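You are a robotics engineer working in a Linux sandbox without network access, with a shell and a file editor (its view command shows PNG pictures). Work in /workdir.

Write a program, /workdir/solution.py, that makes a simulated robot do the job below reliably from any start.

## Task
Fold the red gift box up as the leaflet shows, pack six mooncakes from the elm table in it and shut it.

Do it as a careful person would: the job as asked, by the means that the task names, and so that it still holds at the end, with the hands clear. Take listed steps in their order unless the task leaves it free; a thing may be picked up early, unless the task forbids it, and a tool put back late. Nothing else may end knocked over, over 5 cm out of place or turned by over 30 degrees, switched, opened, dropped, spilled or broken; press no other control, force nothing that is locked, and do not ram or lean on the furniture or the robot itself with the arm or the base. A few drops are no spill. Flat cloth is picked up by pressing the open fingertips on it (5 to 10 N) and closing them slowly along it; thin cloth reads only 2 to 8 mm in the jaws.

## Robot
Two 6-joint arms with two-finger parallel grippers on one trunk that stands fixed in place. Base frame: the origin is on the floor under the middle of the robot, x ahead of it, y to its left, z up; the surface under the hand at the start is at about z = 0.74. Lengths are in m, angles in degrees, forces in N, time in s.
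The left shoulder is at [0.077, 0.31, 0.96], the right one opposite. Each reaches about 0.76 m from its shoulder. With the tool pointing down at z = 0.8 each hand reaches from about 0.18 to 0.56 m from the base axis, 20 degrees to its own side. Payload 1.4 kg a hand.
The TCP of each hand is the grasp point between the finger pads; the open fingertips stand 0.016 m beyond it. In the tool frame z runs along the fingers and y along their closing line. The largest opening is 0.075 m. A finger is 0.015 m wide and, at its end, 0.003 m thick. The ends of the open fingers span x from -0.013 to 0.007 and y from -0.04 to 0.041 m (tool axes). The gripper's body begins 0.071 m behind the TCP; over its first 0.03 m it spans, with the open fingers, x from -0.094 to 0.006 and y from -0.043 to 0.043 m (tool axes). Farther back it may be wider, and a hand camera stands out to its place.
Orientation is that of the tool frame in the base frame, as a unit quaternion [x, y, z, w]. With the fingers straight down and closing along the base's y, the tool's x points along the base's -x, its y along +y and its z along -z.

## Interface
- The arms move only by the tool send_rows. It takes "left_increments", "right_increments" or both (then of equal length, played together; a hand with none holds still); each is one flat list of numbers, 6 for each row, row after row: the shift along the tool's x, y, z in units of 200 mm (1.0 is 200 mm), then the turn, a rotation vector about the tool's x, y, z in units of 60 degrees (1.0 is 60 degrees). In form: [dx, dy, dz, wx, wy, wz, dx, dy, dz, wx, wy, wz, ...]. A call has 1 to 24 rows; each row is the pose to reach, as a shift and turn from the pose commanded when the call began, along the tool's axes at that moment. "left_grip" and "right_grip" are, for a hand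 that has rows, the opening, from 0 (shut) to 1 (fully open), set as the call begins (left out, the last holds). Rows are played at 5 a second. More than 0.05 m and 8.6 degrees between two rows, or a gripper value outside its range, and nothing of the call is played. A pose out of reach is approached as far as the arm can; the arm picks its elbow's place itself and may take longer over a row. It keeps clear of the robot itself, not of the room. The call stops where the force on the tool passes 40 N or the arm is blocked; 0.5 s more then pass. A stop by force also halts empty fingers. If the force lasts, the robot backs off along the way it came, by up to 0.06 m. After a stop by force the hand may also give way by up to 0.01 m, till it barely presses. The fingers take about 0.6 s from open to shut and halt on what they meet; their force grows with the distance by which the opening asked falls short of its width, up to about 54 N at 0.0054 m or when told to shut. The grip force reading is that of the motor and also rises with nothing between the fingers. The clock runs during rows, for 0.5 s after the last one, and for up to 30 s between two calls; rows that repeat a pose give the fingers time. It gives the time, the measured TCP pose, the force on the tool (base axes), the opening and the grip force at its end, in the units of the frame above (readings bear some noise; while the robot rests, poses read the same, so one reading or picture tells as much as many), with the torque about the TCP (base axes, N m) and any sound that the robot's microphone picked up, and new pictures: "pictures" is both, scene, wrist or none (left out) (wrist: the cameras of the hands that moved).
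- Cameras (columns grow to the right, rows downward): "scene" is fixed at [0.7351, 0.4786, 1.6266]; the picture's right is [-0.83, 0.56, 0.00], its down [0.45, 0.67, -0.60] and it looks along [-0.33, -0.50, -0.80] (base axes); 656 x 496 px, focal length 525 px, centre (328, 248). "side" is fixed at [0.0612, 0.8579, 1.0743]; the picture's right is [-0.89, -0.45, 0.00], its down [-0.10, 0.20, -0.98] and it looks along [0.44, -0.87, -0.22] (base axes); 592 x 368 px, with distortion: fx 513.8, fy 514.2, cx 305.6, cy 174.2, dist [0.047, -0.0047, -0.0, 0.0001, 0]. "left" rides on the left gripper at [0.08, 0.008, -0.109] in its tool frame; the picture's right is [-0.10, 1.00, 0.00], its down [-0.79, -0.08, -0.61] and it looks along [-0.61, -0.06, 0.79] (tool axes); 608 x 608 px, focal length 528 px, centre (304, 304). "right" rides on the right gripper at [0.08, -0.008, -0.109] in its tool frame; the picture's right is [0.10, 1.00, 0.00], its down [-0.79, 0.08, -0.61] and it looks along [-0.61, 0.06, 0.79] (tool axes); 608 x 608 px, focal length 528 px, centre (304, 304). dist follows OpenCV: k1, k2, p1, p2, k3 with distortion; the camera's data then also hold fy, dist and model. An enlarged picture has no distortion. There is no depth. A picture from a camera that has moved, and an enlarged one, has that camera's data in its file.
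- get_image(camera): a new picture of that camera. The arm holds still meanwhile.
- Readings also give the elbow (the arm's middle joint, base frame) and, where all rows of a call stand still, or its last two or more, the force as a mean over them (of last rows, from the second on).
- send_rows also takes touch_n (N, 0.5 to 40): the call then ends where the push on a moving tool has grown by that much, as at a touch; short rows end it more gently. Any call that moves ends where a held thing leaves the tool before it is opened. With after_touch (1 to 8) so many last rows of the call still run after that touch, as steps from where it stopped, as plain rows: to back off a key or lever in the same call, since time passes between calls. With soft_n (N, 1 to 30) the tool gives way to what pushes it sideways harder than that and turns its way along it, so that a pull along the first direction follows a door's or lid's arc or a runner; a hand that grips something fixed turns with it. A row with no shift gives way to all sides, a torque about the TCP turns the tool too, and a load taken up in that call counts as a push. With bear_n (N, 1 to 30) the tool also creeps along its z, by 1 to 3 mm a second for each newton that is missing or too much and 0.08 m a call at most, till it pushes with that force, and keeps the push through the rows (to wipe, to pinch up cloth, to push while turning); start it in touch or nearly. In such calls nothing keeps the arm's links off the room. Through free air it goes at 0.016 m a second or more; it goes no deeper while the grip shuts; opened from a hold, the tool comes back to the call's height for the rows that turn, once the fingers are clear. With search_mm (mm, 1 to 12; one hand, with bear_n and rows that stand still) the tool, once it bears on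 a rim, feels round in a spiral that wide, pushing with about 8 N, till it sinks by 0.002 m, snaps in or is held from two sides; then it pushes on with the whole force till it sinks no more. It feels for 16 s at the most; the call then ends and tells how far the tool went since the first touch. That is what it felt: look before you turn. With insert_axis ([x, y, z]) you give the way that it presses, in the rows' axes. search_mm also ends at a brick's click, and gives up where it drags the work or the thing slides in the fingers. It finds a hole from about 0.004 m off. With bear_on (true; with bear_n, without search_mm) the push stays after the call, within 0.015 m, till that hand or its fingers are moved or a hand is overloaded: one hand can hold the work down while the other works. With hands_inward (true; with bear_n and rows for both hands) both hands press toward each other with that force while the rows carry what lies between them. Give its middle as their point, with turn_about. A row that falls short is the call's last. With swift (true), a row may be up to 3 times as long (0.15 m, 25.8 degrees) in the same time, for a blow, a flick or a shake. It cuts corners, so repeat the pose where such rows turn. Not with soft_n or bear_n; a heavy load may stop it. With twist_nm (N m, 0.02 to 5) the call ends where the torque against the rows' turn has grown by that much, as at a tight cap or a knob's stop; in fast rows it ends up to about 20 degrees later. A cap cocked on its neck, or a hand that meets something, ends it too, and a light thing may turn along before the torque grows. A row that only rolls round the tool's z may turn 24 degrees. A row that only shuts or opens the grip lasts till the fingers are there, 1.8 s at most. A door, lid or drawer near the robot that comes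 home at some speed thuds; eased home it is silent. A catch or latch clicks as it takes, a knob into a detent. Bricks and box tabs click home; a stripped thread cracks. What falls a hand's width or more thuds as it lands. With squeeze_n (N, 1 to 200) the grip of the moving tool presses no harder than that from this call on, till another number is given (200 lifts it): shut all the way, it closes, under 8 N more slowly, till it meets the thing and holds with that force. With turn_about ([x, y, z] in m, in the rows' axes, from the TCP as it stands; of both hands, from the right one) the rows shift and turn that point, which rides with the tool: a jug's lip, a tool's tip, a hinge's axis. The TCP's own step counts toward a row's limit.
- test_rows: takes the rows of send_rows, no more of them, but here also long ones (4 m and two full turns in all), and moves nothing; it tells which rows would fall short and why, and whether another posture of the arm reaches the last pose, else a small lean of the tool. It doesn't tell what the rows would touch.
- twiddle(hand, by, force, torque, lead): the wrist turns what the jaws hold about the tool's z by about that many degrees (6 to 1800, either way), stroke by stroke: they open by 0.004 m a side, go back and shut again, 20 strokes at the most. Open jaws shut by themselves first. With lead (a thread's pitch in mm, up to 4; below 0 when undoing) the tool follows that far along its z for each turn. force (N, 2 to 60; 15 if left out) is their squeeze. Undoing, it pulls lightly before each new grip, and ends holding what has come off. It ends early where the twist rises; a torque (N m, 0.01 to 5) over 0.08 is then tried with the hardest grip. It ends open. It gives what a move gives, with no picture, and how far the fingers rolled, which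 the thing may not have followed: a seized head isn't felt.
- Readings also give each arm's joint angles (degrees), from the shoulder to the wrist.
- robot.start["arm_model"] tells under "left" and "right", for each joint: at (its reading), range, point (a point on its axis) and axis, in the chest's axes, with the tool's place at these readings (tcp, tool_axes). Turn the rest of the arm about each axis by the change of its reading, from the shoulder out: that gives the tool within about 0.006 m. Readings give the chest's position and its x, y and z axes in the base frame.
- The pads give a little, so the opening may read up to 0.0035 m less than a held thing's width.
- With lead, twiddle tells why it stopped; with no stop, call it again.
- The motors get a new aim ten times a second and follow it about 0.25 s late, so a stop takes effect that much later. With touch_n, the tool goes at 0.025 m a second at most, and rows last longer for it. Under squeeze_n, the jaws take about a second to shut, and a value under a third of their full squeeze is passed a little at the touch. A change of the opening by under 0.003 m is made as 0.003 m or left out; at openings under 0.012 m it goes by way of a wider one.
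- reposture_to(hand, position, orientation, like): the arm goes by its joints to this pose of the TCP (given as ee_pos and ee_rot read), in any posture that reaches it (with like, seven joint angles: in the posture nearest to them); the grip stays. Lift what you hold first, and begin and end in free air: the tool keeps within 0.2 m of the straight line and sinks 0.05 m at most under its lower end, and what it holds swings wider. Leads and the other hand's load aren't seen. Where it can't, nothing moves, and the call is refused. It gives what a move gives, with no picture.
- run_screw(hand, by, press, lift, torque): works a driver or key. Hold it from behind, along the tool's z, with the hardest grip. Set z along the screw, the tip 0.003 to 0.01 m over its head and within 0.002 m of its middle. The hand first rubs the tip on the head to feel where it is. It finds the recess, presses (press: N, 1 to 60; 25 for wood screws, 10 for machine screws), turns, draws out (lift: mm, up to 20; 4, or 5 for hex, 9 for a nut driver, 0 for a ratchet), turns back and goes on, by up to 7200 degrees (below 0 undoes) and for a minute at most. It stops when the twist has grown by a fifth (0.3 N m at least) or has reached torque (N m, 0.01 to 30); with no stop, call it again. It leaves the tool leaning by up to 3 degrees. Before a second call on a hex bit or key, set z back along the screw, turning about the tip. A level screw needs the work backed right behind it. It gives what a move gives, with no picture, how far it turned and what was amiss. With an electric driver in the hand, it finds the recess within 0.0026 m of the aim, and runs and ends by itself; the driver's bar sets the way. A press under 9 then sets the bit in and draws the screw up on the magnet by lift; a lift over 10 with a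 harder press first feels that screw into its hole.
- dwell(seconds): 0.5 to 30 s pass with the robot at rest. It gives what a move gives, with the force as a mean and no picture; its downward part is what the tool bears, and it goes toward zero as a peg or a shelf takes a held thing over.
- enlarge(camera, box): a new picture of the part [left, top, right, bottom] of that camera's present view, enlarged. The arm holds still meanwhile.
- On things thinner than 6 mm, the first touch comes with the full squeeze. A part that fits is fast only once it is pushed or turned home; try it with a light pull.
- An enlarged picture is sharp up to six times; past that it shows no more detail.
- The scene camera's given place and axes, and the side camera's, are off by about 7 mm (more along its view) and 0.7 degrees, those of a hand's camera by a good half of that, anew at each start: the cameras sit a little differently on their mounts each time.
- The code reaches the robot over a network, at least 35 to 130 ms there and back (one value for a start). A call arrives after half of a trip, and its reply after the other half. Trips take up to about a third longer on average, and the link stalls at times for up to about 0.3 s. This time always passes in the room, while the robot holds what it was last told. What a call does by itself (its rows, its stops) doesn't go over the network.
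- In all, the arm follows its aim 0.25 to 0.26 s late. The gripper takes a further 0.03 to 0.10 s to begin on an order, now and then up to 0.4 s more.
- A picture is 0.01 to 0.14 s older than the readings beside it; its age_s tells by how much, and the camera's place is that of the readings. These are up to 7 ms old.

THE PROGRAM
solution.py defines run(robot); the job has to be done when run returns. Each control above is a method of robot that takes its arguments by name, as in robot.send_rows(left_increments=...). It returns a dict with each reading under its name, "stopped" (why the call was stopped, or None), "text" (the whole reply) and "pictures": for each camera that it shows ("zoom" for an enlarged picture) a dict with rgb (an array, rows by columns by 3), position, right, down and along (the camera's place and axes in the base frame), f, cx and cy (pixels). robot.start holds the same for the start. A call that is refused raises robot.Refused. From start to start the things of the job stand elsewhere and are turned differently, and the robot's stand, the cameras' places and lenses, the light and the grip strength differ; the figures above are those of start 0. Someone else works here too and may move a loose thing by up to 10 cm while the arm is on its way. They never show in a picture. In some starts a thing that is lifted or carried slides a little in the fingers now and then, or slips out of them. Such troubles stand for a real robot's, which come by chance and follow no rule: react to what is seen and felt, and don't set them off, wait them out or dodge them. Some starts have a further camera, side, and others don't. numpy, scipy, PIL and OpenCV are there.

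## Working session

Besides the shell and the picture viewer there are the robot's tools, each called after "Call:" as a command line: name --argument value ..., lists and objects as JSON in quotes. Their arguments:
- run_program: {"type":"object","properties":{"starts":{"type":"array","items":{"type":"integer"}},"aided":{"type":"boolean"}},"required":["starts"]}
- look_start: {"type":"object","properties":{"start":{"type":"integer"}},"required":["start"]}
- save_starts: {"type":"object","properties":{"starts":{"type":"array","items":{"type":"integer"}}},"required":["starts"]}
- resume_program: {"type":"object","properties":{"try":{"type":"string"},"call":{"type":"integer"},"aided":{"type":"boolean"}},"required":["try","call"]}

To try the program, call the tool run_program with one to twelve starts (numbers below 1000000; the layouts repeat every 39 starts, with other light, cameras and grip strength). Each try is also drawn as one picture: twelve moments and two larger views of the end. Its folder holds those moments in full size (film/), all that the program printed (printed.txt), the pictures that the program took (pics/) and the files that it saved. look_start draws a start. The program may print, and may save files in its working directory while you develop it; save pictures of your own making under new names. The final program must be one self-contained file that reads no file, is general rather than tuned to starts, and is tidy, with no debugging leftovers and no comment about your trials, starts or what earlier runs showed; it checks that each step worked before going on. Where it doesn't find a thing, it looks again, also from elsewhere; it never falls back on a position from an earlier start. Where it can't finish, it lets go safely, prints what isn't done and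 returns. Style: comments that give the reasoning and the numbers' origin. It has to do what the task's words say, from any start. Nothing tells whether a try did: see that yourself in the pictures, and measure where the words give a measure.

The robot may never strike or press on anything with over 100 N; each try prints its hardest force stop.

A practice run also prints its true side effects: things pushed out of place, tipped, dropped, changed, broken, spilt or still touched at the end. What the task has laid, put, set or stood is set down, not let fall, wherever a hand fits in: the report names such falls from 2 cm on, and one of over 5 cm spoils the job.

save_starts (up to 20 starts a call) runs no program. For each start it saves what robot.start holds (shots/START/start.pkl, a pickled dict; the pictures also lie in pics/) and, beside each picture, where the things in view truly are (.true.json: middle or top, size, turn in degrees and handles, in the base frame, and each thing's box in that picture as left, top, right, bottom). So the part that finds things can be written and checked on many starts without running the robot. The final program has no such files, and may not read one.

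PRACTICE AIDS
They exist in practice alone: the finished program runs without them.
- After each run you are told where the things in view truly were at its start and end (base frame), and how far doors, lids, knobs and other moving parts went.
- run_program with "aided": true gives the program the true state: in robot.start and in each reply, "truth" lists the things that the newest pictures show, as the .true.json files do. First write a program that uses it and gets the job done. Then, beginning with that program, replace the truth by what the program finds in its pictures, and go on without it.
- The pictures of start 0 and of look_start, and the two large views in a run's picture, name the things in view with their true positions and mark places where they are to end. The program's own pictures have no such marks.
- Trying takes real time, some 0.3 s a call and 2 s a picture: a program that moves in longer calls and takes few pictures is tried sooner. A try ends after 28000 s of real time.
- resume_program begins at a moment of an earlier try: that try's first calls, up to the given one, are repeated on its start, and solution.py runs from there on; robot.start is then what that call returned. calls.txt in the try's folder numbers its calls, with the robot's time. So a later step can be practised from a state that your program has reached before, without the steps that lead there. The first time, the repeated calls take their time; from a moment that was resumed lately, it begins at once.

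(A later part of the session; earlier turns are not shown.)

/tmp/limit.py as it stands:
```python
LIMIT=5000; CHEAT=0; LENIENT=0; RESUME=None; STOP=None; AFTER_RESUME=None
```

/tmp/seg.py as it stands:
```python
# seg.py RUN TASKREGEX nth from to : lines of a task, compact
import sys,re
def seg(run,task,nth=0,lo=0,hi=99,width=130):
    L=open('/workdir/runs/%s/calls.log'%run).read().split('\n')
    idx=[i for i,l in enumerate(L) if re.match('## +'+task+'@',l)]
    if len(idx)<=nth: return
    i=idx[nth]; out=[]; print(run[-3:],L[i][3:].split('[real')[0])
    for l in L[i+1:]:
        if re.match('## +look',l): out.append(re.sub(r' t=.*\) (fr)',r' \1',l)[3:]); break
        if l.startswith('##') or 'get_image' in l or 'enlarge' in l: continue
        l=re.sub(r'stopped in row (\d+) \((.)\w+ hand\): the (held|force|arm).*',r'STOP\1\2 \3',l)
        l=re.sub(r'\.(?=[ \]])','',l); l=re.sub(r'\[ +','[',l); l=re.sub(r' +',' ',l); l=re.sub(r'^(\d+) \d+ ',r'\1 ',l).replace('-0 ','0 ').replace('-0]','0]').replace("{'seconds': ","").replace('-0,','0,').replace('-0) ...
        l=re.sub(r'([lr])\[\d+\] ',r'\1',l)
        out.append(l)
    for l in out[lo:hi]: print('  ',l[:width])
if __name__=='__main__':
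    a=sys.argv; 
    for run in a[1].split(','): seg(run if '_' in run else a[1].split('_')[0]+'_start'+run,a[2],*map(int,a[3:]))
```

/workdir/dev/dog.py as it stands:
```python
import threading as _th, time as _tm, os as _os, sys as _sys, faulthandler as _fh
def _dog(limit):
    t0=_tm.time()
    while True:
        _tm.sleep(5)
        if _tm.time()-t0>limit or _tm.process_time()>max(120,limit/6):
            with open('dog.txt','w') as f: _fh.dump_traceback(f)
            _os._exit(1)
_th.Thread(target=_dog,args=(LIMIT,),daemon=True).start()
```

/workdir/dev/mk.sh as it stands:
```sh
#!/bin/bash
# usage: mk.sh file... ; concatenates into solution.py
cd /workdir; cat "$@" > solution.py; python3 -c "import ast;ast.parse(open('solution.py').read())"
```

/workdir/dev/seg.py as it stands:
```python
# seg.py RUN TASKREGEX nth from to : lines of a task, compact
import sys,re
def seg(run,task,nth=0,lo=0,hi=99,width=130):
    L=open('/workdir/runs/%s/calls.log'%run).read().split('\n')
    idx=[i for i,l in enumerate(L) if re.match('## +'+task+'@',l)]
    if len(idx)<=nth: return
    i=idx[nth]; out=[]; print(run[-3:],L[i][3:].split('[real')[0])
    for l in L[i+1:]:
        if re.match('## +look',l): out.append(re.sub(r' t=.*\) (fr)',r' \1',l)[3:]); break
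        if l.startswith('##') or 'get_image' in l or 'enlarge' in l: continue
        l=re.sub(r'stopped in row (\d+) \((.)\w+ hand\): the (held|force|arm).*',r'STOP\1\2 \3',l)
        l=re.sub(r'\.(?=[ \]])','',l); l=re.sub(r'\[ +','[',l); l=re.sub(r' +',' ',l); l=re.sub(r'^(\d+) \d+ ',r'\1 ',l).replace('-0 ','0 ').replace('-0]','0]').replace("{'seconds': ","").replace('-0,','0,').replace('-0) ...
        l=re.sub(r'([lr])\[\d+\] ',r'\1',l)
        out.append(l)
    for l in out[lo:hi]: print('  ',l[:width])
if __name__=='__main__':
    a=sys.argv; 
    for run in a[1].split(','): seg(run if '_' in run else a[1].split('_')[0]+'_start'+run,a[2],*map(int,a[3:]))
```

```bash
cd /workdir; python3 dev/seg.py 103_start123 RollFront 0 5 19 200 | cut -c1-130; grep -A2 "^RollFront" runs/103_start64/out.txt runs/103_start119/out.txt -h | grep -v "held thing" | grep -v "^--" | cut -c1-150; python3 dev/seg.py 103_start119 RollFront 0 14 44 200 | cut -c1-110
```

```text
123 RollFront@248 0.65 left (0, -1) (0.058, 30, 270, 180)  
   256 l[-1 -59 41] w42.3 F[0 -6 2] B(1,-2,0) 
   257 l[0 -57 37] w42.1 F[1 -6 3] B(1,-2,0) ri81 in5 feF110 
   258 l[-1 -58 35] w37.7 F[4 -7 6] B(1,-2,0) ri85 feF108 
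   259 l[0 -57 34] w37.0 F[1 -6 6] B(1,-1,0) ri91 in8 
   260 l[0 -57 33] w36.3 F[-2 -6 10] B(1,-1,0) 
   261 l[0 -57 33] w36.3 F[0 -5 11] B(1,-1,0) feF107 
   262 l[0 -57 33] w36.1 F[-1 -5 12] B(1,-1,0) in10 
   263 l[0 -57 32] w36.1 F[2 -7 15] B(1,-1,0) 
   264 l[0 -58 32] w35.9 F[-1 -5 16] B(1,-1,0) 
   265 l[0 -59 31] w35.0 F[2 -8 21] B(1,-1,0) ri89 in18 feF104 feN91 
   266 l[0 -59 29] w34.0 F[1 -6 22] B(1,-1,0) in23 feF102 
   267 l[2 -62 5] w29.9 F[-1 1 -1] B(3,-3,0) in51 ri98 feF92 STOP2l force
   268 r[-2 55 7] w68.1 F[0 0 1] B(2,-2,0) feF90 
   269 r[1 85 55] w68.1 F[-2 -1 -1] B(2,-2,0) 
RollFront@210 0.58 left (20, -1) (0.058, 42, 270, 0)  [real 654 cpu 20]
RollFront@289 0.52 left (0, -1) (0.058, 42, 270, 0)  [real 898 cpu 22]
  TROUBLE@356 the tabs haven't clicked in ['do:1975']
  look@364 t=682 v3 1.8s B(0.421,-0.008,178) fr53 ri61 in62 sN88 sF89 feN87 feF87 beN87 beF86 | err(15,3,-0.6) ri+45 in-41 VISION FAIL cakes 6+0
RollFront@375 0.76 left (0, -1) (0.058, 30, 270, 180)  [real 1152 cpu 28]
   call 407   click, click
  look@416 t=771 v3 0.9s B(0.398,-0.027,180) fr89 ri80 in98 sN88 sF89 feN90 feF90 beN87 beF86 | err(16,2,-0.6)   cakes 6+0
RollFront@228 0.34 left (20, -1) (0.058, 42, 270, 0)  [real 711 cpu 31]
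RollFront@306 0.40 left (0, -1) (0.058, 30, 270, 180)  [real 959 cpu 33]
   call 334   click, click
  look@345 t=669 v3 0.8s B(0.452,0.054,188) fr89 ri81 in98 sN88 sF88 feN90 feF90 beN87 beF86 | err(12,-1,-0.3)   cakes 6+0
119 RollFront@228 0.34 left (20, -1) (0.058, 42, 270, 0)  
   245 l[0 -56 24] w31.4 F[-1 -1 0] B(-14,5,-1) in32 feN90 STOP3l held
   246 l[2 -54 18] w31.1 F[-1 -2 9] r[-1 63 2] w59.9 F[-1 0 18] B(-14,5,-1) in36 
   247 l[2 -56 17] w26.9 F[0 -4 9] B(-14,5,-1) in44 
   248 l[1 -57 9] w26.3 F[0 -2 7] B(-14,5,-1) in53 
   249 l[1 -57 9] w26.6 F[1 -3 8] B(-14,5,-1) 
   250 l[1 -57 9] w26.3 F[0 -1 6] B(-14,5,-1) 
   251 l[-1 -60 9] w23.0 F[-1 0 -1] B(-15,5,-1) in67 fr88 ri92 STOP2l held
   252 l[1 -59 7] w23.0 F[1 -3 7] r[-1 64 3] w59.6 F[-4 -1 16] B(-15,5,-1) 
   253 l[0 -60 7] w23.0 F[2 -1 4] B(-15,5,-1) 
   254 l[0 -61 8] w20.4 F[0 -2 4] B(-15,6,-1) in77 ri86 
   255 l[-1 -63 8] w20.2 F[-1 0 1] B(-15,6,-1) 
   256 l[-1 -65 8] w14.0 F[0 0 3] B(-15,6,-1) in99 ri73 
   257 l[-1 -65 8] w14.0 F[0 0 1] B(-15,6,-1) 
   258 l[-1 -65 8] w13.7 F[0 0 1] B(-14,5,-1) 
   259 l[1 -66 8] w14.3 F[0 1 2] B(-14,5,-1) in100 
   260 l[0 -64 18] w14.0 F[0 0 0] B(-15,6,-1 t4) ba3 STOP4l held
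   261 l[-1 -65 23] w14.0 F[-3 3 -3] r[-2 66 3] w59.9 F[1 0 17] B(-15,6,-1 t5) ba6 
   262 l[-1 -65 23] w13.2 F[-1 2 0] B(-15,6,-1 t6) 
   263 l[0 -65 23] w13.2 F[-1 1 0] B(-15,6,-1 t6) 
   264 l[1 -66 19] w12.9 F[-1 2 0] B(-14,5,-1 t4) in102 ri71 
   265 l[5 -68 8] w12.9 F[-2 2 1] B(-13,5,0) ba0 
   266 l[3 -66 9] w12.9 F[1 0 0] B(-13,5,0) 
   267 l[4 -66 10] w14.0 F[0 1 0] B(-13,5,0) 
   268 l[3 -67 10] w13.7 F[0 0 1] B(-13,5,0) 
   269 l[3 -69 9] w8.7 F[1 0 1] B(-13,5,0) in109 
   270 l[3 -70 8] w13.7 F[0 0 1] B(-13,5,0) 
   271 l[2 -70 26] w13.7 F[0 -1 -1] B(-13,5,0) 
   272 l[2 -68 26] w8.7 F[-1 1 0] B(-12,5,0) ri69 fr90 
   273 l[2 -68 26] w8.7 F[-1 1 0] B(-12,5,0) 
   274 l[3 -69 25] w8.7 F[0 0 5] B(-12,5,0) 
```

```bash
cd /workdir; ls; wc -l src/*.py; cat dev/b.sh
```

```text
dev
pics
runs
shots
solution.py
src
start0
view
   189 src/1_math.py
   114 src/2_carton.py
    80 src/3_body.py
   614 src/4_sight.py
   549 src/5_cell.py
   991 src/6_steps.py
    93 src/7_main.py
  2630 total
#!/bin/bash
# dev build: b.sh LIMIT [python assignments...]   e.g. b.sh 3000 'CHEAT=1' 'RESUME="/workdir/runs/x/cp/50.pkl"' 'STOP=lambda s,d:d.steps>=2'
cd /workdir; { echo "LIMIT=$1; CHEAT=0; LENIENT=0; RESUME=None; STOP=None; AFTER_RESUME=None"; shift; for a in "$@"; do echo "$a"; done; } > /tmp/limit.py
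dev/mk.sh src/[1-7]_*.py /tmp/limit.py dev/dog.py dev/harness.py
```

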